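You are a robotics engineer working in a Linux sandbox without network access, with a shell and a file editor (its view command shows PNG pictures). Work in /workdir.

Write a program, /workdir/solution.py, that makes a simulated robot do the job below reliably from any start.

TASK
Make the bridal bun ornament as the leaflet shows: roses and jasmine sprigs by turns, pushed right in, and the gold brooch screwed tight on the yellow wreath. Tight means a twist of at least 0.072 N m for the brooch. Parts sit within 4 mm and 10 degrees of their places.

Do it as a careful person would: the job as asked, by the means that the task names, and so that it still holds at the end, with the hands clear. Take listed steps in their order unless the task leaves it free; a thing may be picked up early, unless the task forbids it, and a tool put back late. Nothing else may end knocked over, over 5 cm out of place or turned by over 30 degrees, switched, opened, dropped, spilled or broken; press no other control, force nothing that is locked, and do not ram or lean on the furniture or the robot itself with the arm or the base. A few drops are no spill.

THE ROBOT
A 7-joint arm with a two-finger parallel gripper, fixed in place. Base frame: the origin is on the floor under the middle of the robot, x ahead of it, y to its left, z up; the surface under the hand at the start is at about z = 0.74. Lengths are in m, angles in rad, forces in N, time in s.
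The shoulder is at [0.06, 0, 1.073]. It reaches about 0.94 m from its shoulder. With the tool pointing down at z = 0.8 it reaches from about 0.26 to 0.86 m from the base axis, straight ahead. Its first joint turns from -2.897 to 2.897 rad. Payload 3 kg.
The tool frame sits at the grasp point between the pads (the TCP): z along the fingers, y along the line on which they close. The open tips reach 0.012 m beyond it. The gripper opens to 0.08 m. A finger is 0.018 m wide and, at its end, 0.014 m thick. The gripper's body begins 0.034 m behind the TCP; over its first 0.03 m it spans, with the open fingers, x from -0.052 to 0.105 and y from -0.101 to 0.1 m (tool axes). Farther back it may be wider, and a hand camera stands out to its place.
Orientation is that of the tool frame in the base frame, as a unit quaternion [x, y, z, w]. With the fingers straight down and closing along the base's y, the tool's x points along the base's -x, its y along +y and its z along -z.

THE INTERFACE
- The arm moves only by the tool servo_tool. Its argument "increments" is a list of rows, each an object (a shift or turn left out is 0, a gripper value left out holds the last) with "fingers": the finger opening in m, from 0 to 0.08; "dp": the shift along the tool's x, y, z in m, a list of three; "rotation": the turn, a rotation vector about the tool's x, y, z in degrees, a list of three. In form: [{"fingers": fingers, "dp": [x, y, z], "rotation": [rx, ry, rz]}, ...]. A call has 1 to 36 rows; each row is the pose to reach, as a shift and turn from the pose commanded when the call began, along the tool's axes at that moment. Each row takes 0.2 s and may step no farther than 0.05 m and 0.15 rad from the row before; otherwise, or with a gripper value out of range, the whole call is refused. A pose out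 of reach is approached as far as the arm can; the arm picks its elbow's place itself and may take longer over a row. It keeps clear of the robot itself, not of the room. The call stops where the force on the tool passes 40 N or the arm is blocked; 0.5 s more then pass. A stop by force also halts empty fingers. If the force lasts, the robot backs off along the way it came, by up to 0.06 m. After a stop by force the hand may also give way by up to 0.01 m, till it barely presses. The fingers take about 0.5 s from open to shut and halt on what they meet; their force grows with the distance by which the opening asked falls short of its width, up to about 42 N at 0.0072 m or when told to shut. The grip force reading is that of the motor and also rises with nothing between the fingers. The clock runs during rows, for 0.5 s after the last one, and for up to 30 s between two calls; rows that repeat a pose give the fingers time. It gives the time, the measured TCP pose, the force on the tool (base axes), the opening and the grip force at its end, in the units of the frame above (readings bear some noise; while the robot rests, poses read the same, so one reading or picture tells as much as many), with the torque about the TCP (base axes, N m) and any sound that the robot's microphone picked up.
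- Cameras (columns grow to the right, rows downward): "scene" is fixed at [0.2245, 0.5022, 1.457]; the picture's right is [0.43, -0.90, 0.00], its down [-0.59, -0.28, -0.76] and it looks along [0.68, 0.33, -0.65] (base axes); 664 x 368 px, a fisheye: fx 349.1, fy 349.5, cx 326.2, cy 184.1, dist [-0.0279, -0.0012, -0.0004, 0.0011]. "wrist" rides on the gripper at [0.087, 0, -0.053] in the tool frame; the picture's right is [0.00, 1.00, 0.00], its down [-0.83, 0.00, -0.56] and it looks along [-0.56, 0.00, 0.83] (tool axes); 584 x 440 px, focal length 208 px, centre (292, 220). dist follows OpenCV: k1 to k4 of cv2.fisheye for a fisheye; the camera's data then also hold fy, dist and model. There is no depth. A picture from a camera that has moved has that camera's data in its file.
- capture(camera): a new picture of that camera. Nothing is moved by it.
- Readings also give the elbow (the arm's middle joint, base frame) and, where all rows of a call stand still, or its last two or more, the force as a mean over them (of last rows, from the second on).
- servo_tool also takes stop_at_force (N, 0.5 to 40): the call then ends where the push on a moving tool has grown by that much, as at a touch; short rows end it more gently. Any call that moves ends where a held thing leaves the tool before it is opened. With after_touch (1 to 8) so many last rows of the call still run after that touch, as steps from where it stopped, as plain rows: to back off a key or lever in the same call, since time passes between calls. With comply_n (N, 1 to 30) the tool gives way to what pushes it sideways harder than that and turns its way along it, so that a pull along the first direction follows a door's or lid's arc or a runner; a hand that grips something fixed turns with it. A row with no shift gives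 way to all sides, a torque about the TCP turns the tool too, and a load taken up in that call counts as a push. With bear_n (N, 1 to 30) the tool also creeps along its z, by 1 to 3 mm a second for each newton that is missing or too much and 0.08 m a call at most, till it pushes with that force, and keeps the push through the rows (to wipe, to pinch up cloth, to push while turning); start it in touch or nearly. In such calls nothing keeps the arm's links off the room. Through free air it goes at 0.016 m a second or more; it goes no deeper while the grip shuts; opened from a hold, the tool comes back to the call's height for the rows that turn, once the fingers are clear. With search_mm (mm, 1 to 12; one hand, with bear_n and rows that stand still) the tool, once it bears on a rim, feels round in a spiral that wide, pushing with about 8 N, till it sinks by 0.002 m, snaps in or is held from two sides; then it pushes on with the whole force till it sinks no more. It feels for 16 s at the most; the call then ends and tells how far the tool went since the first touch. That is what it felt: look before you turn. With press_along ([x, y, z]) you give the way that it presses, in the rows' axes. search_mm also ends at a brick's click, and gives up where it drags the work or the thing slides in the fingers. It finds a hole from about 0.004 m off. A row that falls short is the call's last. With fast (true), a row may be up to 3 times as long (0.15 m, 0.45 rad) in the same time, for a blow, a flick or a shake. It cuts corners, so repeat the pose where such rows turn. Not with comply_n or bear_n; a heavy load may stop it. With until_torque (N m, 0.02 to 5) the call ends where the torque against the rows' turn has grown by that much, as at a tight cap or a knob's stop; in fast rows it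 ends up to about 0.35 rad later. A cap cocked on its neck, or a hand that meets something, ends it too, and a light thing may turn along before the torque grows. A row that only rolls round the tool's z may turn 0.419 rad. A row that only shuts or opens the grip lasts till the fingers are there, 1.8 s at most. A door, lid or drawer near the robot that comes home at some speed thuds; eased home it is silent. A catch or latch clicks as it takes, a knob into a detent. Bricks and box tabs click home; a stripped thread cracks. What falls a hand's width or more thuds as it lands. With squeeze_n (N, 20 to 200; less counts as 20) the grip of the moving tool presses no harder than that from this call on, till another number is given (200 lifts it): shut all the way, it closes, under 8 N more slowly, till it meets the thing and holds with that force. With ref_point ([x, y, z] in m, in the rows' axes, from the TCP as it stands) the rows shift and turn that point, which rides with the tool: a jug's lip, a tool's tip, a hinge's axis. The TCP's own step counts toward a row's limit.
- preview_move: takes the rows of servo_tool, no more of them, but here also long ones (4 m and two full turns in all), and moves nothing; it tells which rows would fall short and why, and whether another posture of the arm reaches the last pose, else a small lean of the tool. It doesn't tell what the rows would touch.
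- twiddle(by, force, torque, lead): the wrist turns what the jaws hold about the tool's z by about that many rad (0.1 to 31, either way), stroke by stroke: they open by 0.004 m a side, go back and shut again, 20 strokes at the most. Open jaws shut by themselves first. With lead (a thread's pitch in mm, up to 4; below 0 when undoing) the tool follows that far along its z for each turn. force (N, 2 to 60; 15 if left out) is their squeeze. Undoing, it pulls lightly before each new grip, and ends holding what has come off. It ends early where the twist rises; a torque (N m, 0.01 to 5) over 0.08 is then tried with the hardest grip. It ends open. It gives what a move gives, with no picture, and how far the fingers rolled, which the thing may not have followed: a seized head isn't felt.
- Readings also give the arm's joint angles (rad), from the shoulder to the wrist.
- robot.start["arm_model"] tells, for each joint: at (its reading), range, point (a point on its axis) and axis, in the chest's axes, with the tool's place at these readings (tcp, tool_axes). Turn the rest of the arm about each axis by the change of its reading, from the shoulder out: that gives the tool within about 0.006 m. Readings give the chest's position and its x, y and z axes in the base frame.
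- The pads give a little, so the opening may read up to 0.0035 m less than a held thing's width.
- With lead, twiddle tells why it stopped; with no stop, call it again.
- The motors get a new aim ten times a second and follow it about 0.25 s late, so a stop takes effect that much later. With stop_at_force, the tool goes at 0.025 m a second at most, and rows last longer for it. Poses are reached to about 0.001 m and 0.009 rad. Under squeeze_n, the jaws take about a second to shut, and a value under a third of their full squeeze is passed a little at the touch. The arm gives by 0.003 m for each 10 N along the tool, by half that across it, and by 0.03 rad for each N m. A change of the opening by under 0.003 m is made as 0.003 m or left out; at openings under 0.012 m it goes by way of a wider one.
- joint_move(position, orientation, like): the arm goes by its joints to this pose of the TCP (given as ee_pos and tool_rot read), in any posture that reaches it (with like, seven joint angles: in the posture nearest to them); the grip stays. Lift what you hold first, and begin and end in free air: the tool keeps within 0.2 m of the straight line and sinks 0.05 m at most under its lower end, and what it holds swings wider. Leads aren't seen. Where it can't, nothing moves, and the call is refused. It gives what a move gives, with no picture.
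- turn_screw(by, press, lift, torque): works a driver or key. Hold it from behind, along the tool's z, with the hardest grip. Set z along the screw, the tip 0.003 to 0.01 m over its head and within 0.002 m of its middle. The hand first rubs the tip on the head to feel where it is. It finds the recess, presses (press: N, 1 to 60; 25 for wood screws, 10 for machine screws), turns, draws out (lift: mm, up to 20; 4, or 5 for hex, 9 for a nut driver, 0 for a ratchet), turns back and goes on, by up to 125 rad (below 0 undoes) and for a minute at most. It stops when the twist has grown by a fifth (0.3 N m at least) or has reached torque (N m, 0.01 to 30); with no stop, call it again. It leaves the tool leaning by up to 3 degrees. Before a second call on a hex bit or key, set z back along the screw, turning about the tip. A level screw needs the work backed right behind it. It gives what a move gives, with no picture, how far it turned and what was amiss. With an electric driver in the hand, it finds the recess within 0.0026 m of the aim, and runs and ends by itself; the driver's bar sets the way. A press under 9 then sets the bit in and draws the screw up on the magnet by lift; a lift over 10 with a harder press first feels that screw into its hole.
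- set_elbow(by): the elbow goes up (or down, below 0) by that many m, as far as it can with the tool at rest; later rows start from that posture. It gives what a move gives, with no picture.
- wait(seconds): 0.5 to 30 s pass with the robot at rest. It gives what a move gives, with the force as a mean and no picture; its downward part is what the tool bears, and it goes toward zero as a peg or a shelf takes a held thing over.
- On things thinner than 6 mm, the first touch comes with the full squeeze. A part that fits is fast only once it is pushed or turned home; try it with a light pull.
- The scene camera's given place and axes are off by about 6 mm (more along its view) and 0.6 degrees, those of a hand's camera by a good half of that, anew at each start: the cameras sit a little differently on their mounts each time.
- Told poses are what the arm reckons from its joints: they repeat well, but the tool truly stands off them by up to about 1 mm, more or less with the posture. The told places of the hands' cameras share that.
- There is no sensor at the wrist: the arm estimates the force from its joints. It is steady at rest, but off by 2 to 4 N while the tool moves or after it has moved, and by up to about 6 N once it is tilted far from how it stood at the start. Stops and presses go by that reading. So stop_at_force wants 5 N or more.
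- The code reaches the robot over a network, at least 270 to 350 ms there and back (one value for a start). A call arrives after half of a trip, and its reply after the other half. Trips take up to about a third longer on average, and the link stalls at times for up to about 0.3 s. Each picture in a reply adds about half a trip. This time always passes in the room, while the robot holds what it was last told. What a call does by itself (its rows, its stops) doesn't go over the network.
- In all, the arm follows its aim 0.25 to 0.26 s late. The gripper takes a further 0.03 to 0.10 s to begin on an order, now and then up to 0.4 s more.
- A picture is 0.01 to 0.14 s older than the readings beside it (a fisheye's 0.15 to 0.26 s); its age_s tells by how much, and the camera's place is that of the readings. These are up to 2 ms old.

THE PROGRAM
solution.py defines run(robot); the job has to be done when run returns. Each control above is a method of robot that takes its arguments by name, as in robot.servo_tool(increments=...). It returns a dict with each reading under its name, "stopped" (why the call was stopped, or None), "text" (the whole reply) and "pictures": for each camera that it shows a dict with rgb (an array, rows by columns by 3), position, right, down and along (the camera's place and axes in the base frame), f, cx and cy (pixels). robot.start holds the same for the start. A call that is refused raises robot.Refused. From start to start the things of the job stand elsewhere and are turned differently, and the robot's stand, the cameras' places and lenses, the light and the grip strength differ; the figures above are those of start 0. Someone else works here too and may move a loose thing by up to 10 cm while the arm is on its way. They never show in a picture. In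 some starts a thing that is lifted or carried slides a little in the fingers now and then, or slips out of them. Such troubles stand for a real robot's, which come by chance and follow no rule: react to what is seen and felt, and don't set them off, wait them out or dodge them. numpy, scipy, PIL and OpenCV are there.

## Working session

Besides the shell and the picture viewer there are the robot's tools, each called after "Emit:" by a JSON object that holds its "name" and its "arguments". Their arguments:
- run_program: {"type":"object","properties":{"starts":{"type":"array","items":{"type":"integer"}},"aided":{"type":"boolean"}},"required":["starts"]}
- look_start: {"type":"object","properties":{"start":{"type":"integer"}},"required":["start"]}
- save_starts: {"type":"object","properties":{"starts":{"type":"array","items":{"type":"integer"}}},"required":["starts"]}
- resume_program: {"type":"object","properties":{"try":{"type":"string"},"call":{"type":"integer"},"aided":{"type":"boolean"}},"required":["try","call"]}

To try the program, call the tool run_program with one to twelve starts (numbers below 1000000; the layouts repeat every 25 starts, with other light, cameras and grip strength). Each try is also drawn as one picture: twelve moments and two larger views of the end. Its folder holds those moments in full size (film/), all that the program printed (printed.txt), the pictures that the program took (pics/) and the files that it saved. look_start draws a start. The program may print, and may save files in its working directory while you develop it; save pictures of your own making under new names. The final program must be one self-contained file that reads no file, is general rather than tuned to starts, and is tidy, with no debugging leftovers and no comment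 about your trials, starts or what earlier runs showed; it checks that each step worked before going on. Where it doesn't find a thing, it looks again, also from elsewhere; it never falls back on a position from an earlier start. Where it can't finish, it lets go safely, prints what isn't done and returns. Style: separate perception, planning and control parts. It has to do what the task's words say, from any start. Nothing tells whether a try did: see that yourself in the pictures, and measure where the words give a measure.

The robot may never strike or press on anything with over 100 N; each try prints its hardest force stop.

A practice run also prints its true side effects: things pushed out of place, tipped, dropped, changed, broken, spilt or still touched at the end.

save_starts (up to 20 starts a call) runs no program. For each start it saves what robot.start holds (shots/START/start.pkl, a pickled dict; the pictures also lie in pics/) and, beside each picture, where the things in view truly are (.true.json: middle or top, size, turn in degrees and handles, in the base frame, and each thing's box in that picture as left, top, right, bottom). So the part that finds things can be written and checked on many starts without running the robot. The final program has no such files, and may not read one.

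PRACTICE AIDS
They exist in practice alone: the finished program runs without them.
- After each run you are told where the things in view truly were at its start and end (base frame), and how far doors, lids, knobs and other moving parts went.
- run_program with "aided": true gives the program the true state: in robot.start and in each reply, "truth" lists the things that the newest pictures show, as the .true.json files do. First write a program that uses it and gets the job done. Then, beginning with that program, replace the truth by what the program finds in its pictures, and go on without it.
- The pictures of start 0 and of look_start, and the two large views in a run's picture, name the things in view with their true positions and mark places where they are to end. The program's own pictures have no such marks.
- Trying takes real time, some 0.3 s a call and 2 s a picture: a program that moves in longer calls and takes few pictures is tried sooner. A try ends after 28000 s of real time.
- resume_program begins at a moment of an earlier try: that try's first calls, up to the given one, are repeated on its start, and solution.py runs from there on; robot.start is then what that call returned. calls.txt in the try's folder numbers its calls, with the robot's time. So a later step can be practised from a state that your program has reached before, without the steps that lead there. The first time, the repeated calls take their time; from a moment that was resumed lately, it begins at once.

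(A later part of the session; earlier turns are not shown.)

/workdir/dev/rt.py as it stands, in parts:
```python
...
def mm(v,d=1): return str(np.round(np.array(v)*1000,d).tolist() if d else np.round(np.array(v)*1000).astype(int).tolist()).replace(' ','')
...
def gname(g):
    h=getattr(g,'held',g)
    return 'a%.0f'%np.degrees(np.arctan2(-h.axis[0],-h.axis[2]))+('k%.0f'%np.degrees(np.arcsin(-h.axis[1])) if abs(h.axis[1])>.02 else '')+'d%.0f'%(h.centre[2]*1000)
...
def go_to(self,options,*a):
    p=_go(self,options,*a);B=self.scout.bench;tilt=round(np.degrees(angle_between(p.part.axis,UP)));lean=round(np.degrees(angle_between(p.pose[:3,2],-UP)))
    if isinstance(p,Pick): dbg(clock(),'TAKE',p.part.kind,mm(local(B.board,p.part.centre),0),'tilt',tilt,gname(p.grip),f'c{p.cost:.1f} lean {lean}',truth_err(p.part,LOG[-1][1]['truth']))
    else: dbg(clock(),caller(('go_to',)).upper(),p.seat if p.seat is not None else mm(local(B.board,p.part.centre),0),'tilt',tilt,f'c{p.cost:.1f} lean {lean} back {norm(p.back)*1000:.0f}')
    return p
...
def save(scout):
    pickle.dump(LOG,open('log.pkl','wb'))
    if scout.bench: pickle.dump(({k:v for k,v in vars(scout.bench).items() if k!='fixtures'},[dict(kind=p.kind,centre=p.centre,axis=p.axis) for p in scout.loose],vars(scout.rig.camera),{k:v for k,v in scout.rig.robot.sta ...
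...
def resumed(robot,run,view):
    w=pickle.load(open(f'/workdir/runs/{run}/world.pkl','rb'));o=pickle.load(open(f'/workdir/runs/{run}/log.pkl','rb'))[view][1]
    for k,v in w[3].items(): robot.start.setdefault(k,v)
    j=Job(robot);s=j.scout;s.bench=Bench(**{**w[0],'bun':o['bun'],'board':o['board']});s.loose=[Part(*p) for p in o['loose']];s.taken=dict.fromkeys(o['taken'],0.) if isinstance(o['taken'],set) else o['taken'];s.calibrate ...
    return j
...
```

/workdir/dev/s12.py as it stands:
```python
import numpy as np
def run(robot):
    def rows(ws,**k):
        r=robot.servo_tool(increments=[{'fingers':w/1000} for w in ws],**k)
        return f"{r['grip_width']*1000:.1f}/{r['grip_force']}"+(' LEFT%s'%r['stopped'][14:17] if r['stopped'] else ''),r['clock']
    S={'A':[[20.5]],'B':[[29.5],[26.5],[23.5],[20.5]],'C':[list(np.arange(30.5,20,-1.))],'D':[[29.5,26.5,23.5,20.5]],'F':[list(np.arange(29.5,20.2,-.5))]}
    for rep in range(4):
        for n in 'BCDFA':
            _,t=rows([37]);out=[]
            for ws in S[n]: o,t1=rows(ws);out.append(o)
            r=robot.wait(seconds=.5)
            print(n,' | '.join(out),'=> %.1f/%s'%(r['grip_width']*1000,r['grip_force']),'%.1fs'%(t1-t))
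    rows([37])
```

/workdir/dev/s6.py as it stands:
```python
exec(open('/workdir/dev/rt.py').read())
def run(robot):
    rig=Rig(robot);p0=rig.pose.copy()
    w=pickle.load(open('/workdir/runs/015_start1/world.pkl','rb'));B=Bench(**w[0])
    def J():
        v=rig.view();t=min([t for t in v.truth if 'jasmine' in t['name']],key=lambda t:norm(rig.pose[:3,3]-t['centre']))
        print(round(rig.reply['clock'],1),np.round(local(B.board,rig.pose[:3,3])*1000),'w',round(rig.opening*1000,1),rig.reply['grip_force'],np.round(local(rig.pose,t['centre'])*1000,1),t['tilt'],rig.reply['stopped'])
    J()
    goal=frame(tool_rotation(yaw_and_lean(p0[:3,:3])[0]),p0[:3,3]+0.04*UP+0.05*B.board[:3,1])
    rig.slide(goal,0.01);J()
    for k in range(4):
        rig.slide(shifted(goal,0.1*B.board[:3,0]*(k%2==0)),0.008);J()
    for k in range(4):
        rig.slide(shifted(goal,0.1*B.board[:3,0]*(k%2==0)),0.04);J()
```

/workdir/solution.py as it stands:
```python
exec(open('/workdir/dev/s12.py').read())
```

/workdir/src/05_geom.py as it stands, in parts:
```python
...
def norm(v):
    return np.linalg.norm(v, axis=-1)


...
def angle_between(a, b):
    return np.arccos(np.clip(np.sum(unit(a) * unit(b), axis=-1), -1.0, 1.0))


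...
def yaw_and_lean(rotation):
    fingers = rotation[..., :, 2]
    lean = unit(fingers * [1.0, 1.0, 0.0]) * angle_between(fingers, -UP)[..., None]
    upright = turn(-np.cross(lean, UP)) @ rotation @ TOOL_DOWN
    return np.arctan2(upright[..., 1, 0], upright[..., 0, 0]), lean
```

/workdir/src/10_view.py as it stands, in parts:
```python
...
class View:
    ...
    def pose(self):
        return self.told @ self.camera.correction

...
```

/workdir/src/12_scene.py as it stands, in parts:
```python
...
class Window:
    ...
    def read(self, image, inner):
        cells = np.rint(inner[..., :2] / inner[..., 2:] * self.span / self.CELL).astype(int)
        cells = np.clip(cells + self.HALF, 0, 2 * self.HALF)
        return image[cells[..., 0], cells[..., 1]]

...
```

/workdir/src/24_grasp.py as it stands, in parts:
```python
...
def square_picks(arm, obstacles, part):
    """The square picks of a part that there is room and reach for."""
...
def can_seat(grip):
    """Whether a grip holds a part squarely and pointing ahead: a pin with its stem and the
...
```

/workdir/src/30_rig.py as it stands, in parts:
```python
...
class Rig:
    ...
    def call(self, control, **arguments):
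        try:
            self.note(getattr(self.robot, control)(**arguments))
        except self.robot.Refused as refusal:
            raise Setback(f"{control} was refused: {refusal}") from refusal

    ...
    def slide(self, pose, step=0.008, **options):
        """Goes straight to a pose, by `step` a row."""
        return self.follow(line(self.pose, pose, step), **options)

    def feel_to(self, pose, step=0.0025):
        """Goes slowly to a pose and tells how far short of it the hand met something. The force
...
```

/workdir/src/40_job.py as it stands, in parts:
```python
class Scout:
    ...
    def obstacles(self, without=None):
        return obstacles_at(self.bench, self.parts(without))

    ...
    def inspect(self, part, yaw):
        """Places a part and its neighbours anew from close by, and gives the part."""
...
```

```bash
cd /workdir; grep -c squeeze runs/0[012]*/solution.py dev/*.py | grep -v ':0'; ls dev; for r in 013 014 016 017 018 019 020 021 022 023 024 025; do echo "== $r: $(cat runs/${r}_*/solution.py | head -2 | cut -c1-100)"; head -12 runs/${r}_*/printed.txt | cut -c1-170; done
```

```text
dev/rt.py:1
__pycache__
all.txt
ba.py
base.py
cam.py
d.sh
ed.py
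fake.py
lib.py
mont.py
plot.py
rt.py
s10.py
s11.py
s12.py
s2.py
s3.py
s4.py
s5.py
s6.py
s7.py
s8.py
s9.py
surv.py
t1.py
t10.py
t2.py
t3.py
t4.py
t5.py
t6.py
t7.py
t8.py
t9.py
v1.py
v2.py
why.py
== 013: exec(open('/workdir/dev/s4.py').read())
/workdir/src/10_view.py:44: RuntimeWarning: divide by zero encountered in divide
  "white": ramp(grey, 0.12, 0.45) * ramp(blue / (wood + 0.02), 0.14, 0.3),
rose pin calyx a90 [(0, {'squeeze_n': 20}, 5.8, 21.8)] lifted w 3.4 21.9 dz 0.045 90 89 view 13
jasmine sprig calyx a90 [(0, {'squeeze_n': 200}, 5.4, 22.0)] lifted w 3.4 22.4 dz 0.0 90 90 view 18
rose pin stem S180 [(0, {'squeeze_n': 200}, 1.7, 21.5)] lifted w 1.7 22.0 dz -0.025 180 90 view 23
rose pin head a50 [(0, {'squeeze_n': 20}, 13.6, 21.5)] lifted w 9.5 22.0 dz -0.003 54 90 view 28
jasmine sprig head a-80 [(0, {'squeeze_n': 20}, 14.3, 21.5)] lifted w 9.2 21.9 dz 0.016 72 90 view 33
rose pin head a170 [(0.0255, {'squeeze_n': 20}, 25.5, 0.8)] lifted w 25.5 0.4 dz -0.013 180 90 view 38
jasmine sprig head a-160 [(0.0245, {'squeeze_n': 20}, 24.8, 0.1)] lifted w 24.5 1.5 dz -0.001 180 90 view 43
rose pin head a-70 [(0.024, {'squeeze_n': 20}, 24.1, 1.5)] lifted w 24.1 1.3 dz 0.004 71 90 view 48
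== 014: exec(open('/workdir/dev/s4.py').read())
rose pin [0.416, 0.322] False [3.1, 3.1, 3.3, 3.3, 3.7] head a50 [(0.023, 24.1, 2.5, False)] lifted w 24.1 3.7 dz 0.044 54 53 view 13
jasmine sprig [0.355, 0.344] False [3.0, 2.9, 3.1, 3.0, 3.3] head a-80 [(0.022, 23.5, 3.2, False)] lifted w 23.5 3.3 dz 0.044 72 72 view 18
rose pin [0.725, 0.285] False [2.4, 1.8, 1.6, 1.7, 1.8] head a90 [(0.021, 22.1, 2.9, False)] lifted w 21.8 1.8 dz 0.045 90 90 view 23
jasmine sprig [0.511, 0.662] False [3.2, 3.2, 3.5, 2.6, 3.2] head a-160 [(0.02, 21.1, 2.9, False)] lifted w 20.7 3.2 dz 0.044 180 180 view 28
rose pin [0.275, 0.433] False [3.9, 3.7, 3.7, 4.3, 4.1] head a-170 [(0.019, 20.4, 4.0, False)] lifted w 20.4 4.1 dz 0.045 180 180 view 33
none jasmine head
rose pin [0.327, 0.72] False [5.0, 5.6, 5.4, 5.7, 5.7] head a180 [(0.017, 19.7, 5.0, False)] lifted w 19.0 5.7 dz 0.046 180 180 view 38
none jasmine head
none rose stem
jasmine sprig [0.475, 0.407] False [2.5, 2.3, 2.7, 2.7, 2.2] stem S90 [(0.0025, 3.1, 3.3, False)] lifted w 3.1 2.2 dz 0.045 90 90 view 43
== 016: exec(open('/workdir/dev/s6.py').read())
334.4 [  91. -165.   50.] w 20.7 3.8 [-13.   -0.4  12. ] 72 None
335.9 [  91. -152.   60.] w 20.4 3.7 [-12.5  -0.4  11.5] 69 None
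337.4 [  91. -141.   71.] w 20.4 3.3 [-12.9  -0.5  11. ] 67 None
338.9 [  91. -127.   81.] w 20.4 3.2 [-12.7  -0.4  11.8] 65 None
340.4 [  92. -115.   90.] w 20.4 2.9 [-13.6  -0.5  11.2] 62 None
342.2 [ 185. -115.   90.] w 18.7 0.2 [ -4.8 -51.6  76.7] 90 stopped in row 3: the held thing left the tool; the commanded pose is now the measured one
344.0 [  91. -114.   90.] w 18.7 0.1 [-37.  -87.2  76.8] 90 None
345.8 [ 191. -115.   90.] w 18.7 0.0 [ -9. -48.  76.] 90 None
347.6 [  91. -115.   90.] w 18.7 0.1 [-37.4 -87.1  76.8] 90 None
== 017: exec(open('/workdir/dev/s6.py').read())
334.4 [  91. -165.   50.] w 20.7 4.1 [-13.3  -0.3  12.1] 72 None
337.1 [  91. -115.   91.] w 20.4 3.1 [-13.2  -1.1  11.1] 62 None
340.9 [ 191. -114.   90.] w 20.4 3.4 [-12.7  -0.8  11.4] 62 None
344.8 [  91. -116.   90.] w 20.4 3.7 [-13.4  -0.5  11.5] 62 None
348.6 [ 191. -115.   90.] w 20.4 2.9 [-13.4  -0.9  11.6] 62 None
352.4 [  91. -115.   90.] w 20.4 3.0 [-12.8  -0.7  11.6] 62 None
354.3 [ 191. -115.   90.] w 20.4 2.9 [-12.8  -0.4  10.7] 62 None
356.1 [  90. -114.   90.] w 20.4 3.5 [-12.4  -0.8  11.8] 62 None
357.9 [ 192. -116.   90.] w 20.4 3.1 [-12.6  -0.2  11.4] 62 None
359.8 [  91. -114.   90.] w 20.4 3.1 [-13.5  -0.3  11.5] 62 None
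== 018: exec(open('/workdir/dev/s7.py').read())
Traceback (most recent call last):
  File "<string>", line 16, in run
  File "/workdir/src/40_job.py", line 81, in inspect
    views = self.close_ups(part.centre, yaw)
  File "/workdir/src/40_job.py", line 77, in close_ups
    return [self.look(target, eye, yaw) for eye in eyes]
            ~~~~~~~~~^^^^^^^^^^^^^^^^^^
  File "/workdir/src/40_job.py", line 19, in look
== 019: exec(open('/workdir/dev/s7.py').read())
[-0.2746 -0.0002  0.0204]
over v 13 tcp [-274.3  -10.1   61.1] F [ 1. -2. -1.] w 25.8 0.1 (array([-273.9,   -9.3,   17.3]), 0, -45.0)  
touch v 14 tcp [-274.4  -10.6   33.9] F [-0. -1. -0.] w 25.8 0.1 (array([-273.9,   -9.3,   17.3]), 0, -47.0) stopped in row 3: the force on the tool changed by as much as
grip16 v 15 tcp [-274.2  -10.7   36.2] F [ 2. -2.  2.] w 16.0 0.1 (array([-273.9,   -9.3,   17.3]), 0, -46.0)  
grip13 v 16 tcp [-274.1  -10.8   36.1] F [ 2. -2.  2.] w 12.9 0.1 (array([-273.9,   -9.3,   17.3]), 0, -46.0)  
lifted v 17 tcp [-274.5   -9.6   59.8] F [ 0. -2.  0.] w 12.9 0.1 (array([-273.9,   -9.3,   17.3]), 0, -46.0)  
over post v 18 tcp [  0.2   1.  121.5] F [ 2. -3.  0.] w 12.9 0.2 (array([-273.9,   -9.3,   17.3]), 0, -46.0)  
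near v 19 tcp [ -0.1  -0.2 112.4] F [ 1.  1. -2.] w 12.9 0.1 (array([-273.9,   -9.3,   17.3]), 0, -46.0)  
down v 20 tcp [ 0.1 -0.7 90.9] F [ 2. -1. -1.] w 12.9 0.2 (array([-273.9,   -9.3,   17.3]), 0, -46.0)  
let go v 21 tcp [  0.8  -0.9 130.8] F [ 0. -2. -2.] w 27.9 0.0 (array([-273.9,   -9.3,   17.3]), 0, -46.0)  
[0.2702 0.0001 0.0254]
over v 25 tcp [270.3  -9.3  64.9] F [ 0. -1. -1.] w 44.5 0.1 (array([271.3, -10.5,  20.3]), 0, 135.0)  
== 020: exec(open('/workdir/dev/s7.py').read())
over v 0 tcp [-273.9  -10.5   61.1] F [ 1. -3. -0.] w 70.0 0.1 (array([-273.9,   -9.3,   17.3]), 0, -45.0)  
grip0.058 v 1 tcp [-274.8  -10.    25.7] F [-0. -3.  1.] w 58.1 0.1 (array([-273.9,   -9.3,   17.3]), 0, -45.0)  
grip0.054 v 2 tcp [-274.8   -9.9   26. ] F [-0. -3.  1.] w 54.7 2.0 (array([-273.9,   -9.3,   17.3]), 0, -45.0)  
grip0.05 v 3 tcp [-274.3  -10.1   26. ] F [ 2. -2.  2.] w 50.7 3.1 (array([-273.2,  -10. ,   17.3]), 0, -45.0)  
lifted v 4 tcp [-274.5  -10.1   27.3] F [ 1. -2.  2.] w 50.0 1.5 (array([-273.2,  -10. ,   18.3]), 0, -45.0) stopped in row 1: the held thing left the tool; the commanded
over post v 5 tcp [  0.    0.1 122.2] F [ 1. -1. -2.] w 50.0 1.2 (array([  1.1,  -0.4, 113.3]), 0, -45.0)  
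near v 6 tcp [ -0.3  -0.  102.2] F [ 2. -2. -0.] w 50.0 1.5 (array([ 1.1, -0.4, 93.3]), 0, -45.0)  
down v 7 tcp [ 0.6  0.1 91.3] F [ 1. -2. -0.] w 50.0 1.6 (array([ 1.9,  0.3, 82.3]), 0, -45.0)  
let go v 8 tcp [ -0.1  -0.1 130.8] F [ 0. -2. -1.] w 59.8 0.1 (array([ 1.9,  0.3, 70.3]), 0, -45.0)  
[ 0.2702 -0.0003  0.0259]
over v 11 tcp [269.7 -10.2  65.7] F [ 1. -1.  0.] w 44.9 0.1 (array([271.3, -10.5,  20.3]), 0, 135.0)  
grip28 v 12 tcp [271.3 -10.1  29.3] F [-0. -2.  0.] w 31.3 21.6 (array([272. ,  -9.8,  20.3]), 0, 135.0)  
== 021: exec(open('/workdir/dev/s8.py').read())
start yaw -55 tcp [ 1.4 -1.1 92.9] T 0.08 w 48.3 0.1 [('brooch', -145.0), ('bun pad', -51.0), ('crown wreath', -51.0)]  None
tw yaw 94 tcp [ 1.3 -2.5 91.3] T 0.01 w 48.3 0.0 [('brooch', 125.0), ('bun pad', -54.0), ('crown wreath', -54.0)] the twist at the wrist rose to the torque asked for 7.85
clock: 281.5
ee_pos: [0.4126, 0.5144, 0.842]
tool_rot: [0.732, -0.681, 0.008, -0.001]
force: [0.5, 0.4, 0.0]
mean force: [0.5, 0.44, -0.07]
wrist_torque: [0.13, -0.05, 0.01]
grip_width: 0.0483
grip_force: 0.0
joint angles: [0.759, 0.557, 0.222, 1.929, -0.211, 0.677, -0.529]
elbow: [0.2181, 0.1751, 1.2989]
== 022: exec(open('/workdir/dev/s8.py').read())
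start yaw -55 tcp [ 1.8 -1.3 92.9] T 0.08 w 48.3 0.0 [('brooch', -145.0), ('bun pad', -51.0), ('crown wreath', -51.0)]  None
tw yaw -68 tcp [ 2.8 -2.7 91.7] T 0.12 w 48.3 0.1 [('brooch', -157.0), ('bun pad', -54.0), ('crown wreath', -54.0)]  6.493
grip 0.066+-0.011 yaw -68 tcp [ 2.9 -2.6 91.6] T 0.07 w 31.3 21.8 [('brooch', -157.0), ('bun pad', -54.0), ('crown wreath', -54.0)]  None
-0.042+-0.006{"joints allow a turn about the tool's z of": [0.175, -6.283]} yaw -83 tcp [ 2.8 -2.8 91.4] T -0.03 w 31.3 21.8 [('brooch', -172.0), ('bun pad', -54.0), ('cr
-0.050+-0.009{"joints allow a turn about the tool's z of": [0.0, -6.283]} yaw -98 tcp [ 2.4 -2.9 91.4] T -0.08 w 31.3 21.6 [('brooch', 173.0), ('bun pad', -54.0), ('crown
0.120+-0.007{'out of reach, approached as far as the arm can': 'row 3 (row 3: joint 7 at its end (1 is at the shoulder); short by 0.0 m and 0.052 rad)', "joints allow a t
0.107+-0.007{'out of reach, approached as far as the arm can': 'row 1 (row 1: joint 7 at its end (1 is at the shoulder); short by 0.0 m and 0.052 rad)', "joints allow a t
0.106+-0.006{'out of reach, approached as far as the arm can': 'row 1 (row 1: joint 7 at its end (1 is at the shoulder); short by 0.0 m and 0.052 rad)', "joints allow a t
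0.102+-0.005{'out of reach, approached as far as the arm can': 'row 1 (row 1: joint 7 at its end (1 is at the shoulder); short by 0.0 m and 0.052 rad)', "joints allow a t
0.092+-0.004{'out of reach, approached as far as the arm can': 'row 1 (row 1: joint 7 at its end (1 is at the shoulder); short by 0.0 m and 0.052 rad)', "joints allow a t
0.092+-0.006{'out of reach, approached as far as the arm can': 'row 1 (row 1: joint 7 at its end (1 is at the shoulder); short by 0.0 m and 0.052 rad)', "joints allow a t
0.091+-0.007{'out of reach, approached as far as the arm can': 'row 1 (row 1: joint 7 at its end (1 is at the shoulder); short by 0.0 m and 0.052 rad)', "joints allow a t
== 023: exec(open('/workdir/dev/s8.py').read())
start yaw -55 tcp [ 1.8 -1.3 92.9] T 0.08 w 48.3 0.0 [('brooch', -145.0), ('bun pad', -51.0), ('crown wreath', -51.0)]  None
tw yaw -39 w 48.3 br -129.0 bun -51.0 rel 282.0 0.836
grip yaw -124 w 31.3 br -129.0 bun -51.0 rel 282.0 0.836
{"joints allow a turn about the tool's z of": [5.76, -1.047]}
{"joints allow a turn about the tool's z of": [5.585, -1.222]}
{"joints allow a turn about the tool's z of": [5.585, -1.222]}
{"joints allow a turn about the tool's z of": [5.585, -1.222]}
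{"joints allow a turn about the tool's z of": [5.585, -1.396]}
[0.09, 0.18, 0.14, 0.06, 0.05] yaw -139 w 31.3 br -144.0 bun -51.0 rel 267.0 0.836
{"joints allow a turn about the tool's z of": [5.411, -1.396]}
{"joints allow a turn about the tool's z of": [5.411, -1.396]}
{"joints allow a turn about the tool's z of": [5.411, -1.571]}
== 024: exec(open('/workdir/dev/s8.py').read())
start yaw -55 tcp [ 1.8 -1.3 92.9] T 0.08 w 48.3 0.0 [('brooch', -145.0), ('bun pad', -51.0), ('crown wreath', -51.0)]  None
tw yaw -39 w 48.3 br -129.0 bun -51.0 rel 282.0 0.836
grip yaw -124 w 30.9 br -129.0 bun -51.0 rel 282.0 0.836
bear yaw 176 w 31.3 br 171.0 bun -51.0 rel 222.0 0.836
[0.01, 0.05, 0.09, -0.01, 0.12] 0.05 F12 yaw 161 w 30.9 br 156.0 bun -51.0 rel 207.0 0.836
[-0.04, -0.07, 0.04, 0.0, 0.0] -0.01 F11 yaw 146 w 30.9 br 140.0 bun -51.0 rel 191.0 0.836
[0.05, -0.05, 0.01, 0.08, -0.07] 0.00 F12 yaw 131 w 30.9 br 125.0 bun -51.0 rel 176.0 0.836
[-0.05, 0.0, 0.01, 0.05, -0.01] 0.00 F12 yaw 116 w 30.9 br 110.0 bun -51.0 rel 161.0 0.836
[-0.07, -0.02, 0.12, -0.13, -0.05] -0.03 F13 yaw 101 w 30.9 br 94.0 bun -51.0 rel 145.0 0.836
[0.09, 0.05, -0.13, 0.12, -0.02] 0.02 F11 yaw 86 w 30.9 br 79.0 bun -51.0 rel 130.0 0.836
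[0.04, 0.1, 0.08, 0.08, 0.02] 0.06 F13 yaw 71 w 30.9 br 64.0 bun -51.0 rel 115.0 0.836
[-0.14, 0.02, 0.02, 0.09, 0.1] 0.02 F12 yaw 56 w 30.9 br 48.0 bun -51.0 rel 99.0 0.835
== 025: exec(open('/workdir/dev/s8.py').read())
start yaw -55 tcp [ 1.8 -1.3 92.9] T 0.08 w 48.3 0.0 [('brooch', -145.0), ('bun pad', -51.0), ('crown wreath', -51.0)]  None
(0.03, ['fingers rolled: 5.184', 'strokes: 9']) yaw 9 w 48.3 br -82.0 bun -49.0 rel 327.0 0.836
(0.05, ['fingers rolled: 0.995', 'strokes: 1']) yaw -48 w 48.3 br -139.0 bun -49.0 rel 270.0 0.836
(0.075, ['fingers rolled: 0.995', 'strokes: 2']) yaw -45 w 48.3 br 163.0 bun -49.0 rel 212.0 0.836
(0.1, ['fingers rolled: 0.559', 'strokes: 3', 'stopped: the twist at the wrist rose to the torque asked for']) yaw -16 w 48.3 br 130.0 bun -50.0 rel 180.0 0.836
(0.15, ['fingers rolled: 0.035', 'strokes: 2', 'stopped: the twist at the wrist rose to the torque asked for']) yaw -20 w 48.3 br 126.0 bun -52.0 rel 178.0 0.836
(0.2, ['fingers rolled: 0.995', 'strokes: 1']) yaw -77 w 48.3 br 69.0 bun -58.0 rel 127.0 0.836
(0.3, ['fingers rolled: 0.995', 'strokes: 1']) yaw -73 w 48.3 br 12.0 bun -81.0 rel 93.0 0.836
(0.5, ['fingers rolled: 0.995', 'strokes: 1']) yaw -69 w 48.3 br -44.0 bun -134.0 rel 90.0 0.836
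(0.075, ['fingers rolled: 0.0', 'strokes: 2', 'stopped: the twist at the wrist rose to the torque asked for']) yaw -15 w 48.3 br -45.0 bun -136.0 rel 91.0 0.836
```

```bash
cd /workdir; cat dev/s4.py | cut -c1-260; cat runs/014_start1/printed.txt | tail -4; grep -n "fingers" dev/s5.py dev/s6.py dev/s7.py | cut -c1-220 | head
```

```text
exec(open('/workdir/dev/rt.py').read())
def calyx_grips(kind):
    out=[]
    for slant in np.radians([70,80,90,100,110,-70,-80,-90,-100,-110]):
        axis=-np.array([np.sin(slant),0,np.cos(slant)])
        out.append(Grip(Part(kind,0.005*UP+0.021*axis,axis),0.026,0.011,abs(abs(slant)-np.pi/2)))
    return out
def run(robot):
    j=Job(robot);s=j.scout;rig=j.rig
    try:
        s.map_bench();done=[]
        for kind,style,cmds in TESTS:
            best=None
            for p in s.loose:
                if p.kind!=kind or any(norm(p.centre-d)<0.02 for d in done): continue
                mk=lambda p:picks_of(rig.arm,s.obstacles(p),p,calyx_grips(kind) if style=='calyx' else [g for sl in SLANTS for g in pin_grips(kind,sl,0,style=='stem')])
                pk=mk(p)
                if pk and (best is None or pk[0].cost<best.cost): best=pk[0]
            if best is None: print('none',kind,style);continue
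            try:
                p=s.inspect(best.part,yaw_and_lean(best.pose[:3,:3])[0]);done.append(p.centre)
                tr=LOG[-1][1]['truth'];t=min([t for t in tr if kind in t['name']],key=lambda t:norm(p.at(-0.016)-t['centre']))
                pick=j.go_to(mk(p)[:10],s.obstacles(),mk(p)[0].grip.opening)
                rig.slide(pick.pose,0.005,fingers=pick.grip.opening,stop_at_force=8)
                out=[]
                for w,o in cmds:
                    rig.set_fingers(w,**o);out.append((w,round(rig.opening*1000,1),rig.reply['grip_force'],bool(rig.reply['stopped'])))
                rig.view()
                rig.slide(pick.way()[0],0.008);v=rig.view()
                t2=sorted([x for x in v.truth if x['name']==t['name']],key=lambda x:norm(rig.pose[:3,3]-x['centre']));st=rig.reply['stopped'];fs=[]
                for _ in range(5): rig.note(robot.wait(seconds=1.5));fs.append(rig.reply['grip_force'])
                print(t['name'],t['centre'][:2],bool(st),fs,style,gname(pick.grip),out,'lifted w',round(rig.opening*1000,1),rig.reply['grip_force'],'dz',t2 and round(t2[0]['centre'][2]-t['centre'][2],3),t['tilt'],t2 and t2[0]['tilt'],'view',v.n)
                rig.slide(shifted(pick.pose,0.001*UP),0.008)
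                rig.set_fingers(pick.grip.opening);rig.slide(pick.way()[0]);rig.view()
            except Setback as e: print(kind,style,e)
    finally: save(s)
TESTS=[('rose','head',[(0.023,{})]),('jasmine','head',[(0.022,{})]),('rose','head',[(0.021,{})]),('jasmine','head',[(0.020,{})]),
('rose','head',[(0.019,{})]),('jasmine','head',[(0.018,{})]),('rose','head',[(0.017,{})]),('jasmine','head',[(0.015,{})]),
('rose','stem',[(0.003,{})]),('jasmine','stem',[(0.0025,{})])]
rose pin [0.327, 0.72] False [5.0, 5.6, 5.4, 5.7, 5.7] head a180 [(0.017, 19.7, 5.0, False)] lifted w 19.0 5.7 dz 0.046 180 180 view 38
none jasmine head
none rose stem
jasmine sprig [0.475, 0.407] False [2.5, 2.3, 2.7, 2.7, 2.2] stem S90 [(0.0025, 3.1, 3.3, False)] lifted w 3.1 2.2 dz 0.045 90 90 view 43
dev/s5.py:9:    rig.slide(pick.pose,0.005,fingers=pick.grip.opening,stop_at_force=8)
dev/s5.py:10:    rig.set_fingers(0.019 if pick.grip.width>0.01 else 0.0025)
dev/s5.py:25:    rig.set_fingers(0.0)
dev/s7.py:19:            rig.set_fingers(w);J(f'grip{w}','wreath')
dev/s7.py:31:        rig.set_fingers(0.028);J('grip28','brooch')
```

```bash
cd /workdir; sed -n 1,26p runs/034_start28/dbg.txt | cut -c1-100 | tail -10; sed -n 15,22p runs/034_start28/calls.txt; cat > dev/s13.py <<'E'
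exec(open('/workdir/dev/rt.py').read())
def run(robot):
    j=resumed(robot,RUN,VIEW);s=j.scout;rig=j.rig
    def rows(ws,**k):
        rig.call('servo_tool',increments=[{'fingers':w/1000} if w else {} for w in ws],**k)
        return f"{rig.opening*1000:.1f}/{rig.squeeze}"+('L' if rig.stopped else '')
    try:
        todo=[p for p in s.loose if p.kind in PIN_KINDS]
        todo=[(min([k.cost for k in square_picks(rig.arm,s.obstacles(p),p)]+[99]),i,p) for i,p in enumerate(todo)]
        for c,_,p in sorted(todo)[:NP]:
            try:
                p=min(s.loose,key=lambda q:norm(q.centre-p.centre))
                mk=lambda p:sorted(square_picks(rig.arm,s.obstacles(p),p),key=lambda k:k.cost+(0 if can_seat(k.grip) else 3))[:10]
                p=s.inspect(p,yaw_and_lean(mk(p)[0].pose[:3,:3])[0]);pick=j.go_to(mk(p));rig.feel_to(pick.pose)
                print(p.kind,mm(p.at(-.016),0),gname(pick.grip),'tilt',round(np.degrees(angle_between(p.axis,UP))))
                out={n:[] for n in S};dead=0
                for rep in range(REPS):
                    for n,(op,calls,k) in S.items():
                        if dead>2: break
                        rows([min(op,pick.opening*1000)],squeeze_n=200)
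                        o=[rows(ws,**k) for ws in calls]+[rows([0,0])];out[n].append(' '.join(o))
                        dead=dead+1 if rig.squeeze<.3 else 0
                for n in S: print('  ',n,' | '.join(out[n]))
                rows([pick.opening*1000],squeeze_n=200);rig.slide(pick.way()[0])
            except Setback as e: print(e)
    finally: save(s)
Q={'squeeze_n':20}
RUN,VIEW,NP,REPS='034_start28',9,6,3
S={'Q23.5':(37,[[23.5]],Q),'P23.5':(37,[[23.5]],{}),'T23.5':(29,[[23.5]],{}),'R22  ':(37,[[22]],{}),'S20.5':(37,[[20.5]],Q),'A20.5':(37,[[20.5]],{})}
E
echo "exec(open('/workdir/dev/s13.py').read())" > solution.py
```

```text
  32.7 tour w80.0/0.1 F[0,4,0] err [-0.6,1.3,0.1] 0.2    
  view 8 tour
  48.2 inspect w80.0/0.1 F[0,1,0] err [-0.8,-0.9,-0.6] 0.3    
  view 9 inspect
  50.6 inspect w80.0/0.1 F[0,1,0] err [0.4,0.7,0.0] 0.2    
  view 10 inspect
  53.7 take w37.4/0.1 F[0,1,0]     
  55.7 take w37.4/0.0 F[-1,3,1] err [-0.4,-0.4,0.2] 0.3    
56s v11 TAKE rose [-55,-95,12] tilt 91 a70d9 c3.9 lean 23 TRUE err [0.2,0.5,-0.2] dtilt 1 (90)
  view 11 take
15 29.1 s capture
16 32.7 s servo_tool
17 33.0 s capture
18 48.2 s servo_tool
19 48.6 s capture
20 50.6 s servo_tool
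21 50.9 s capture
22 53.7 s servo_tool
```

Emit:
{"name": "resume_program", "arguments": {"try": "034_start28", "call": 18}}

```text
start 28: the program ran to its end; ended at 569 s after 370 calls; force stops 0; side effects: juda jasmine1 broken; juda rose4 broken; juda jasmine5 broken; picture: runs/036_start28/film.png
truly, at the start (base frame, m): rose pin middle [0.324, 0.452, 0.753], turned -65.0 degrees; jasmine sprig middle [0.467, 0.52, 0.78], turned -5.0 degrees; rose pin middle [0.371, 0.825, 0.753], turned 84.0 degrees; jasmine sprig middle [0.318, 0.732, 0.765], turned 122.0 degrees; rose pin middle [0.271, 0.572, 0.765], turned -160.0 degrees; jasmine sprig middle [0.304, 0.82, 0.765], turned -37.0 degrees; rose pin middle [0.508, 0.362, 0.765], turned 48.0 degrees; jasmine sprig middle [0.391, 0.439, 0.757], turned -97.0 degrees; rose pin middle [0.506, 0.651, 0.756], turned 44.0 degrees; jasmine sprig middle [0.446, 0.379, 0.765], turned 151.0 degrees; crown wreath middle [0.177, 0.81, 0.768], turned -45.0 degrees; brooch middle [0.563, 0.424, 0.771], turned 135.0 degrees
truly, at the end (base frame, m): rose pin middle [0.324, 0.452, 0.753], turned -65.0 degrees; jasmine sprig middle [0.468, 0.52, 0.78], turned -15.0 degrees; rose pin middle [0.371, 0.825, 0.753], turned 84.0 degrees; jasmine sprig middle [0.318, 0.732, 0.765], turned 122.0 degrees; rose pin middle [0.271, 0.572, 0.765], turned -160.0 degrees; jasmine sprig middle [0.304, 0.819, 0.765], turned -37.0 degrees; rose pin middle [0.508, 0.363, 0.765], turned 47.0 degrees; jasmine sprig middle [0.391, 0.439, 0.757], turned -97.0 degrees; rose pin middle [0.535, 0.69, 0.753], turned -133.0 degrees; crown wreath middle [0.177, 0.81, 0.768], turned -45.0 degrees; brooch middle [0.563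, 0.424, 0.771], turned 135.0 degrees; bun pad middle [0.379, 0.622, 0.793], turned -45.0 degrees; bun board middle [0.372, 0.615, 0.759], turned -45.0 degrees; bun ornament leaflet middle [0.597, 0.81, 0.873], turned -34.0 degrees; silk kerchief middle [0.179, 1.111, 0.765], its own corners [[0.116, 1.022, 0.804], [0.049, 1.117, 0.74], [0.305, 1.183, 0.741], [0.303, 1.059, 0.776]], 27% lying open
0L 23.7/1.9 | 23.4/1.2 23.4/1.3 | 23.4/0.2 23.4/1.0
   T23.5 22.4/0.8 22.4/1.1 | 23.4/0.1 23.4/0.8 | 23.4/0.5 23.4/0.1
   R22   21.8/2.1 21.4/1.5L | 21.1/2.3 20.8/2.4 | 22.4/0.2 22.4/2.2
   S20.5 19.8/3.1L 19.8/3.3 | 20.5/2.2 20.2/1.1L | 20.5/0.0L 21.4/1.6
   A20.5 20.5/0.0L 20.8/1.4 | 20.5/1.3 20.8/1.3L | 21.1/2.2 21.1/3.3
jasmine [391,440,757] a55d4 tilt 58
   Q23.5 23.7/4.6 23.4/3.6L | 25.0/0.2 25.0/0.0 | 25.0/0.1 25.0/0.1
   P23.5 23.4/1.0 23.7/1.8L | 24.0/2.0 24.0/1.7 | 23.7/1.8 23.7/1.8
   T23.5 23.0/1.9L 23.0/2.2 | 22.1/2.4 21.8/2.3 | 24.6/0.0 24.6/0.0
   R22   20.8/2.2L 21.8/1.1 | 21.8/2.5L 21.4/2.1 | 22.1/0.8 22.1/0.8L
   S20.5 19.2/3.3L 19.2/3.2 | 20.8/2.2 20.8/1.2 | 20.8/1.5 20.5/1.5L
   A20.5 21.1/2.9 21.1/2.9 | 19.8/2.2L 19.8/2.4 | 19.5/2.9L 19.5/2.6
jasmine [446,379,765] a70d6 tilt 90
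   Q23.5 23.0/2.1L 23.4/2.8 | 24.0/1.7 24.0/2.6 | 23.0/1.5 23.4/2.1
   P23.5 24.0/1.6 24.0/2.6 | 23.7/1.4 23.7/2.0 | 23.7/0.9 23.7/0.9
   T23.5 22.7/1.2L 22.4/1.3 | 22.1/2.3 21.8/1.1 | 23.7/0.0 23.7/0.4
   R22   21.8/0.0L 22.1/0.8 | 22.4/2.6 22.4/2.7 | 22.4/2.8 22.4/1.2
   S20.5 20.8/2.2 20.8/1.9 | 20.5/0.0L 20.8/1.2 | 20.2/0.0L 20.5/0.9
   A20.5 19.5/3.1L 19.5/2.6 | 19.5/2.3L 19.5/2.0 | 20.2/1.6L 19.8/1.3
rose [508,362,765] a70d6 tilt 90
   Q23.5 23.4/2.3L 23.4/1.8 | 25.0/0.1 25.0/0.1 | 23.7/0.1 23.7/0.0
   P23.5 23.7/0.3 23.7/0.6 | 23.7/1.6 23.7/2.4 | 23.7/0.1 23.7/0.0
   T23.5 22.7/1.5L 22.7/1.0 | 23.7/1.0 23.7/0.6 | 23.7/0.1 23.7/0.0
   R22   22.1/1.7 22.1/1.1L | 22.4/2.1 22.4/2.7
   S20.5 20.5/3.3 20.5/2.6L | 20.5/0.1L 21.1/2.1
   A20.5 20.5/0.1L 20.8/1.7 | 19.8/1.9L 19.8/1.4
rose [507,652,756] a45d4 tilt 54
   Q23.5 23.4/3.1 23.0/2.8L | 23.0/2.6 23.4/2.8L | 22.4/28.0 23.7/2.4L
   P23.5 24.0/3.0 24.0/3.0 | 24.0/2.4 24.0/3.3 | 23.0/2.8L 22.7/1.9
   T23.5 23.4/3.1 23.4/3.4L | 24.0/2.4 24.0/2.8 | 23.0/3.3L 23.0/3.0
   R22   21.8/3.5L 21.8/2.4 | 22.4/1.7 22.4/1.2 | 21.4/2.3L 21.4/1.9
   S20.5 20.5/4.6 19.8/3.5L | 20.8/3.2 20.8/2.3 | 20.5/3.2 20.5/2.9L
   A20.5 21.1/3.6 20.8/2.6 | 19.8/4.6L 19.5/3.8 | 19.2/4.8L 19.2/3.8
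jasmine [304,819,765] a70d6 tilt 90
   Q23.5 22.7/1.5L 22.7/2.0 | 25.9/0.1 23.7/2.2L | 24.0/2.7 24.0/1.9
   P23.5 23.0/1.9L 22.7/1.5 | 23.7/0.1L 23.4/1.2 | 23.4/0.9 23.7/1.8L
   T23.5 24.0/0.1L 24.0/1.6 | 22.4/2.6 22.7/2.7 | 22.4/1.9 22.4/2.7
   R22   22.7/2.9 22.4/1.5 | 21.1/1.7L 21.1/2.0 | 21.1/2.1L 21.1/1.7
   S20.5 19.2/3.4L 19.2/3.9 | 19.8/3.0L 19.8/2.8 | 20.8/2.3 20.8/1.5
   A20.5 20.8/2.0 20.8/2.2 | 19.8/3.4L 19.8/2.9 | 19.8/2.8L 19.8/2.9
```

```bash
cd /workdir; head -4 runs/036_start28/printed.txt; grep -n -B3 -A3 '/28.0' runs/036_start28/dbg.txt | cut -c1-110; grep ' rows w' runs/036_start28/dbg.txt | awk '{if(p)printf "%.1f:%s%s ",$1-p,$3,($5=="stopped"?"L":""); p=$1; if(NR%3==0)print ""}' | sed -n 19,54p
```

```text
jasmine [468,520,780] a-0d4 tilt 0
   Q23.5 22.1/1.6L 21.8/2.5 | 25.0/0.1 25.0/0.0 | 25.6/0.0 23.0/1.8
   P23.5 23.7/0.0L 23.7/1.9 | 23.4/1.2 23.4/1.3 | 23.4/0.2 23.4/1.0
   T23.5 22.4/0.8 22.4/1.1 | 23.4/0.1 23.4/0.8 | 23.4/0.5 23.4/0.1
292-  455.5 rows w19.8/4.6 F[0,2,0]  stopped in row 1: the held thing left the tool; the commanded pose is now
293-  456.8 rows w19.5/3.8 F[0,2,0]     
294-  458.2 rows w36.5/0.0 F[0,2,0]     
295:  459.4 rows w22.4/28.0 F[0,2,0]     
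296-  460.2 rows w23.7/2.4 F[0,2,0]  stopped in row 1: the held thing left the tool; the commanded pose is now
297-  461.6 rows w37.1/0.1 F[0,2,0]     
298-  463.0 rows w23.0/2.8 F[0,2,0]  stopped in row 1: the held thing left the tool; the commanded pose is now
1.2:w37.1/0.1 17.1:w37.1/0.0 1.2:w23.7/4.6 
0.7:w23.4/3.6L 1.3:w37.1/0.0 1.1:w23.4/1.0 
1.0:w23.7/1.8L 1.6:w28.5/0.1 1.3:w23.0/1.9L 
1.4:w23.0/2.2 1.2:w36.8/0.1 1.3:w20.8/2.2L 
1.2:w21.8/1.1 1.3:w36.8/0.0 1.6:w19.2/3.3L 
1.3:w19.2/3.2 1.3:w37.1/0.0 1.3:w21.1/2.9 
1.2:w21.1/2.9 1.2:w37.1/0.1 1.2:w25.0/0.2 
1.3:w25.0/0.0 1.3:w37.1/0.0 1.2:w24.0/2.0 
1.2:w24.0/1.7 1.0:w28.8/0.0 1.0:w22.1/2.4 
1.3:w21.8/2.3 1.2:w37.1/0.1 1.3:w21.8/2.5L 
1.3:w21.4/2.1 1.2:w37.4/0.0 1.4:w20.8/2.2 
1.3:w20.8/1.2 1.3:w36.8/0.0 1.3:w19.8/2.2L 
1.3:w19.8/2.4 1.2:w36.8/0.0 1.3:w25.0/0.1 
1.2:w25.0/0.1 1.3:w37.1/0.1 1.2:w23.7/1.8 
1.3:w23.7/1.8 1.2:w28.8/0.0 1.9:w24.6/0.0 
1.3:w24.6/0.0 1.2:w36.8/0.0 1.3:w22.1/0.8 
0.8:w22.1/0.8L 1.3:w37.1/0.2 1.5:w20.8/1.5 
0.8:w20.5/1.5L 1.2:w36.5/0.0 1.3:w19.5/2.9L 
1.2:w19.5/2.6 1.2:w37.4/0.0 16.6:w36.8/0.1 
1.6:w23.0/2.1L 1.2:w23.4/2.8 1.3:w37.4/0.1 
1.2:w24.0/1.6 1.3:w24.0/2.6 1.1:w28.8/0.2 
1.3:w22.7/1.2L 1.3:w22.4/1.3 1.2:w37.4/0.2 
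1.3:w21.8/0.0L 1.2:w22.1/0.8 1.2:w37.1/0.0 
1.5:w20.8/2.2 1.2:w20.8/1.9 1.2:w36.8/0.0 
1.4:w19.5/3.1L 1.2:w19.5/2.6 1.3:w37.4/0.0 
1.2:w24.0/1.7 1.2:w24.0/2.6 1.3:w37.1/0.0 
1.2:w23.7/1.4 1.3:w23.7/2.0 1.2:w28.8/0.1 
1.0:w22.1/2.3 1.2:w21.8/1.1 1.3:w36.8/0.0 
1.2:w22.4/2.6 1.2:w22.4/2.7 1.2:w37.4/0.0 
1.8:w20.5/0.0L 1.2:w20.8/1.2 1.2:w36.8/0.0 
1.4:w19.5/2.3L 1.3:w19.5/2.0 1.3:w37.4/0.0 
1.8:w23.0/1.5 1.2:w23.4/2.1 1.3:w37.4/0.1 
1.2:w23.7/0.9 1.3:w23.7/0.9 1.2:w28.5/0.1 
1.3:w23.7/0.0 1.2:w23.7/0.4 1.3:w36.5/0.0 
1.2:w22.4/2.8 1.3:w22.4/1.2 1.2:w37.4/0.1 
1.6:w20.2/0.0L 1.3:w20.5/0.9 1.3:w36.5/0.1 
```

```bash
cd /workdir; python3 - <<'E'
s=open('dev/s13.py').read()
i=s.index("                out={n:[]");j=s.index("                rows([pick.opening*1000],squeeze_n=200)")
s=s[:i]+"""                w=W.pop(0);out=[]
                for rep in range(REPS):
                    out.append(rows([w]));rows([37])
                print('  ',w,' '.join(out))
"""+s[j:]
s=s[:s.index("Q={")]+"RUN,VIEW,NP,REPS='034_start28',9,7,26\nW=[23,22,23,23,24,24,22]\n"
open('dev/s14.py','w').write(s)
E
echo "exec(open('/workdir/dev/s14.py').read())" > solution.py
```

```text
(no output)
```

Emit:
{"name": "resume_program", "arguments": {"try": "034_start28", "call": 18}}

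```text
start 28: the program ran to its end; ended at 658 s after 428 calls; force stops 0; side effects: none; picture: runs/037_start28/film.png
truly, at the start (base frame, m): rose pin middle [0.324, 0.452, 0.753], turned -65.0 degrees; jasmine sprig middle [0.467, 0.52, 0.78], turned -5.0 degrees; rose pin middle [0.371, 0.825, 0.753], turned 84.0 degrees; jasmine sprig middle [0.318, 0.732, 0.765], turned 122.0 degrees; rose pin middle [0.271, 0.572, 0.765], turned -160.0 degrees; jasmine sprig middle [0.304, 0.82, 0.765], turned -37.0 degrees; rose pin middle [0.508, 0.362, 0.765], turned 48.0 degrees; jasmine sprig middle [0.391, 0.439, 0.757], turned -97.0 degrees; rose pin middle [0.506, 0.651, 0.756], turned 44.0 degrees; jasmine sprig middle [0.446, 0.379, 0.765], turned 151.0 degrees; crown wreath middle [0.177, 0.81, 0.768], turned -45.0 degrees; brooch middle [0.563, 0.424, 0.771], turned 135.0 degrees
truly, at the end (base frame, m): jasmine sprig middle [0.468, 0.52, 0.78], turned -15.0 degrees; rose pin middle [0.371, 0.825, 0.753], turned 84.0 degrees; jasmine sprig middle [0.318, 0.732, 0.765], turned 122.0 degrees; rose pin middle [0.272, 0.573, 0.765], turned -160.0 degrees; jasmine sprig middle [0.306, 0.82, 0.765], turned -37.0 degrees; rose pin middle [0.508, 0.362, 0.765], turned 50.0 degrees; rose pin middle [0.509, 0.652, 0.756], turned 48.0 degrees; jasmine sprig middle [0.446, 0.378, 0.765], turned 151.0 degrees; crown wreath middle [0.177, 0.81, 0.768], turned -45.0 degrees; brooch middle [0.563, 0.424, 0.771], turned 135.0 degrees; bun pad middle [0.379, 0.622, 0.793], turned -45.0 degrees; bun board middle [0.372, 0.615, 0.759], turned -45.0 degrees; bun ornament leaflet middle [0.597, 0.81, 0.873], turned -34.0 degrees
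jasmine [467,520,780] a-0d4 tilt 0
   23 22.4/1.3L 23.0/1.3 21.8/2.7L 23.0/1.3 20.8/3.9L 22.1/0.9L 22.1/1.7L 23.0/1.4 22.1/0.8 23.0/1.0 22.1/2.6 23.4/3.0 19.2/17.3 23.4/3.0 23.7/0.1 22.1/2.0 22.1/2.0 22.1/2.2 21.8/2.3L 23.4/2.2 23.4/2.3 19.2/18.5 23.7/1.1 23.0/1.1 23.4/2.1 23.4/0.1
jasmine [391,440,758] a55d4 tilt 58
   22 21.8/0.0L 22.7/2.8 22.1/1.7 21.8/3.0L 22.4/2.5 22.4/3.1 21.8/0.0L 22.4/1.0 21.1/1.5L 21.4/1.5L 21.8/2.6L 21.8/2.3L 22.1/1.7 22.7/2.4 22.4/2.0 21.1/1.7L 21.1/1.5L 22.4/0.1L 22.4/2.7 21.4/2.2L 21.4/0.2L 22.4/2.0L 16.0/12.6L 22.1/2.3 20.8/2.2 22.4/2.0
jasmine [446,379,765] a70d6 tilt 90
   23 22.1/0.8L 22.4/1.7L 22.7/2.2L 23.4/2.1 22.4/1.8L 23.0/1.8 22.7/1.4L 23.4/2.1 22.7/2.0L 23.0/1.9 23.0/1.9L 23.7/2.6 23.0/1.3L 22.4/2.4L 22.4/0.9L 23.4/0.0L 22.4/1.8 22.1/1.3L 22.1/1.5L 22.4/1.3L 22.1/1.5L 22.1/2.0L 22.1/2.0L 23.4/0.1L 22.1/1.8L 22.1/1.4L
rose [508,362,765] a70d6 tilt 90
   23 22.1/1.2L 22.4/0.0L 23.4/2.3 23.0/1.9 22.4/2.8L 23.0/2.6 22.4/2.4L 23.0/1.8 22.1/1.8L 22.1/2.1L 22.4/2.0L 22.4/2.3L 22.4/1.9L 22.4/2.0 22.1/1.5L 22.1/1.9L 22.4/2.0L 22.4/2.4L 22.4/1.9L 22.4/1.8L 22.4/2.4L 22.1/1.3L 22.4/1.7L 22.1/1.6L 22.7/0.1L 23.0/1.3
rose [507,653,756] a45d4 tilt 54
   24 23.0/1.9L 23.4/2.9L 24.6/3.0 24.3/2.5 24.6/2.7 24.3/2.8 24.3/3.1 23.7/0.1L 23.4/0.1L 24.6/2.9 24.3/2.6 23.4/2.7 23.7/0.0L 24.6/2.6 24.6/2.3 24.6/3.4 24.6/2.4 24.6/3.0 23.4/2.3L 24.0/0.1L 23.4/3.0L 24.3/2.3 24.3/2.9 21.4/2.7L 24.6/1.9 24.3/1.7
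jasmine [304,820,765] a70d6 tilt 90
   24 23.0/2.1 24.6/2.4 24.3/2.1 23.0/1.9 22.4/1.2 23.4/2.8 24.3/0.0L 24.6/1.4 24.6/1.9 24.3/2.2 22.7/1.6 24.3/2.2 25.0/1.6 23.0/2.5 23.0/2.4 24.6/2.2 24.6/1.1 22.4/1.9 24.3/2.1 23.0/1.9 24.6/2.2 24.3/2.2 22.7/2.0 24.3/2.4 24.3/0.5 22.4/1.0
rose [271,572,765] a90d6 tilt 91
   22 20.5/3.2L 21.8/0.2L 21.8/2.0 21.8/1.1 22.4/1.7 21.4/1.5L 21.4/1.0L 20.8/1.9L 22.1/1.5 21.4/1.0L 21.8/1.2 22.1/1.0 21.4/1.7L 20.8/1.4L 22.1/1.7 21.4/1.5L 21.1/2.4L 22.4/1.9 21.8/1.1L 21.8/1.1L 22.1/0.9 21.8/1.2L 22.1/1.7 22.1/1.4 21.4/1.6L 21.8/1.1
```

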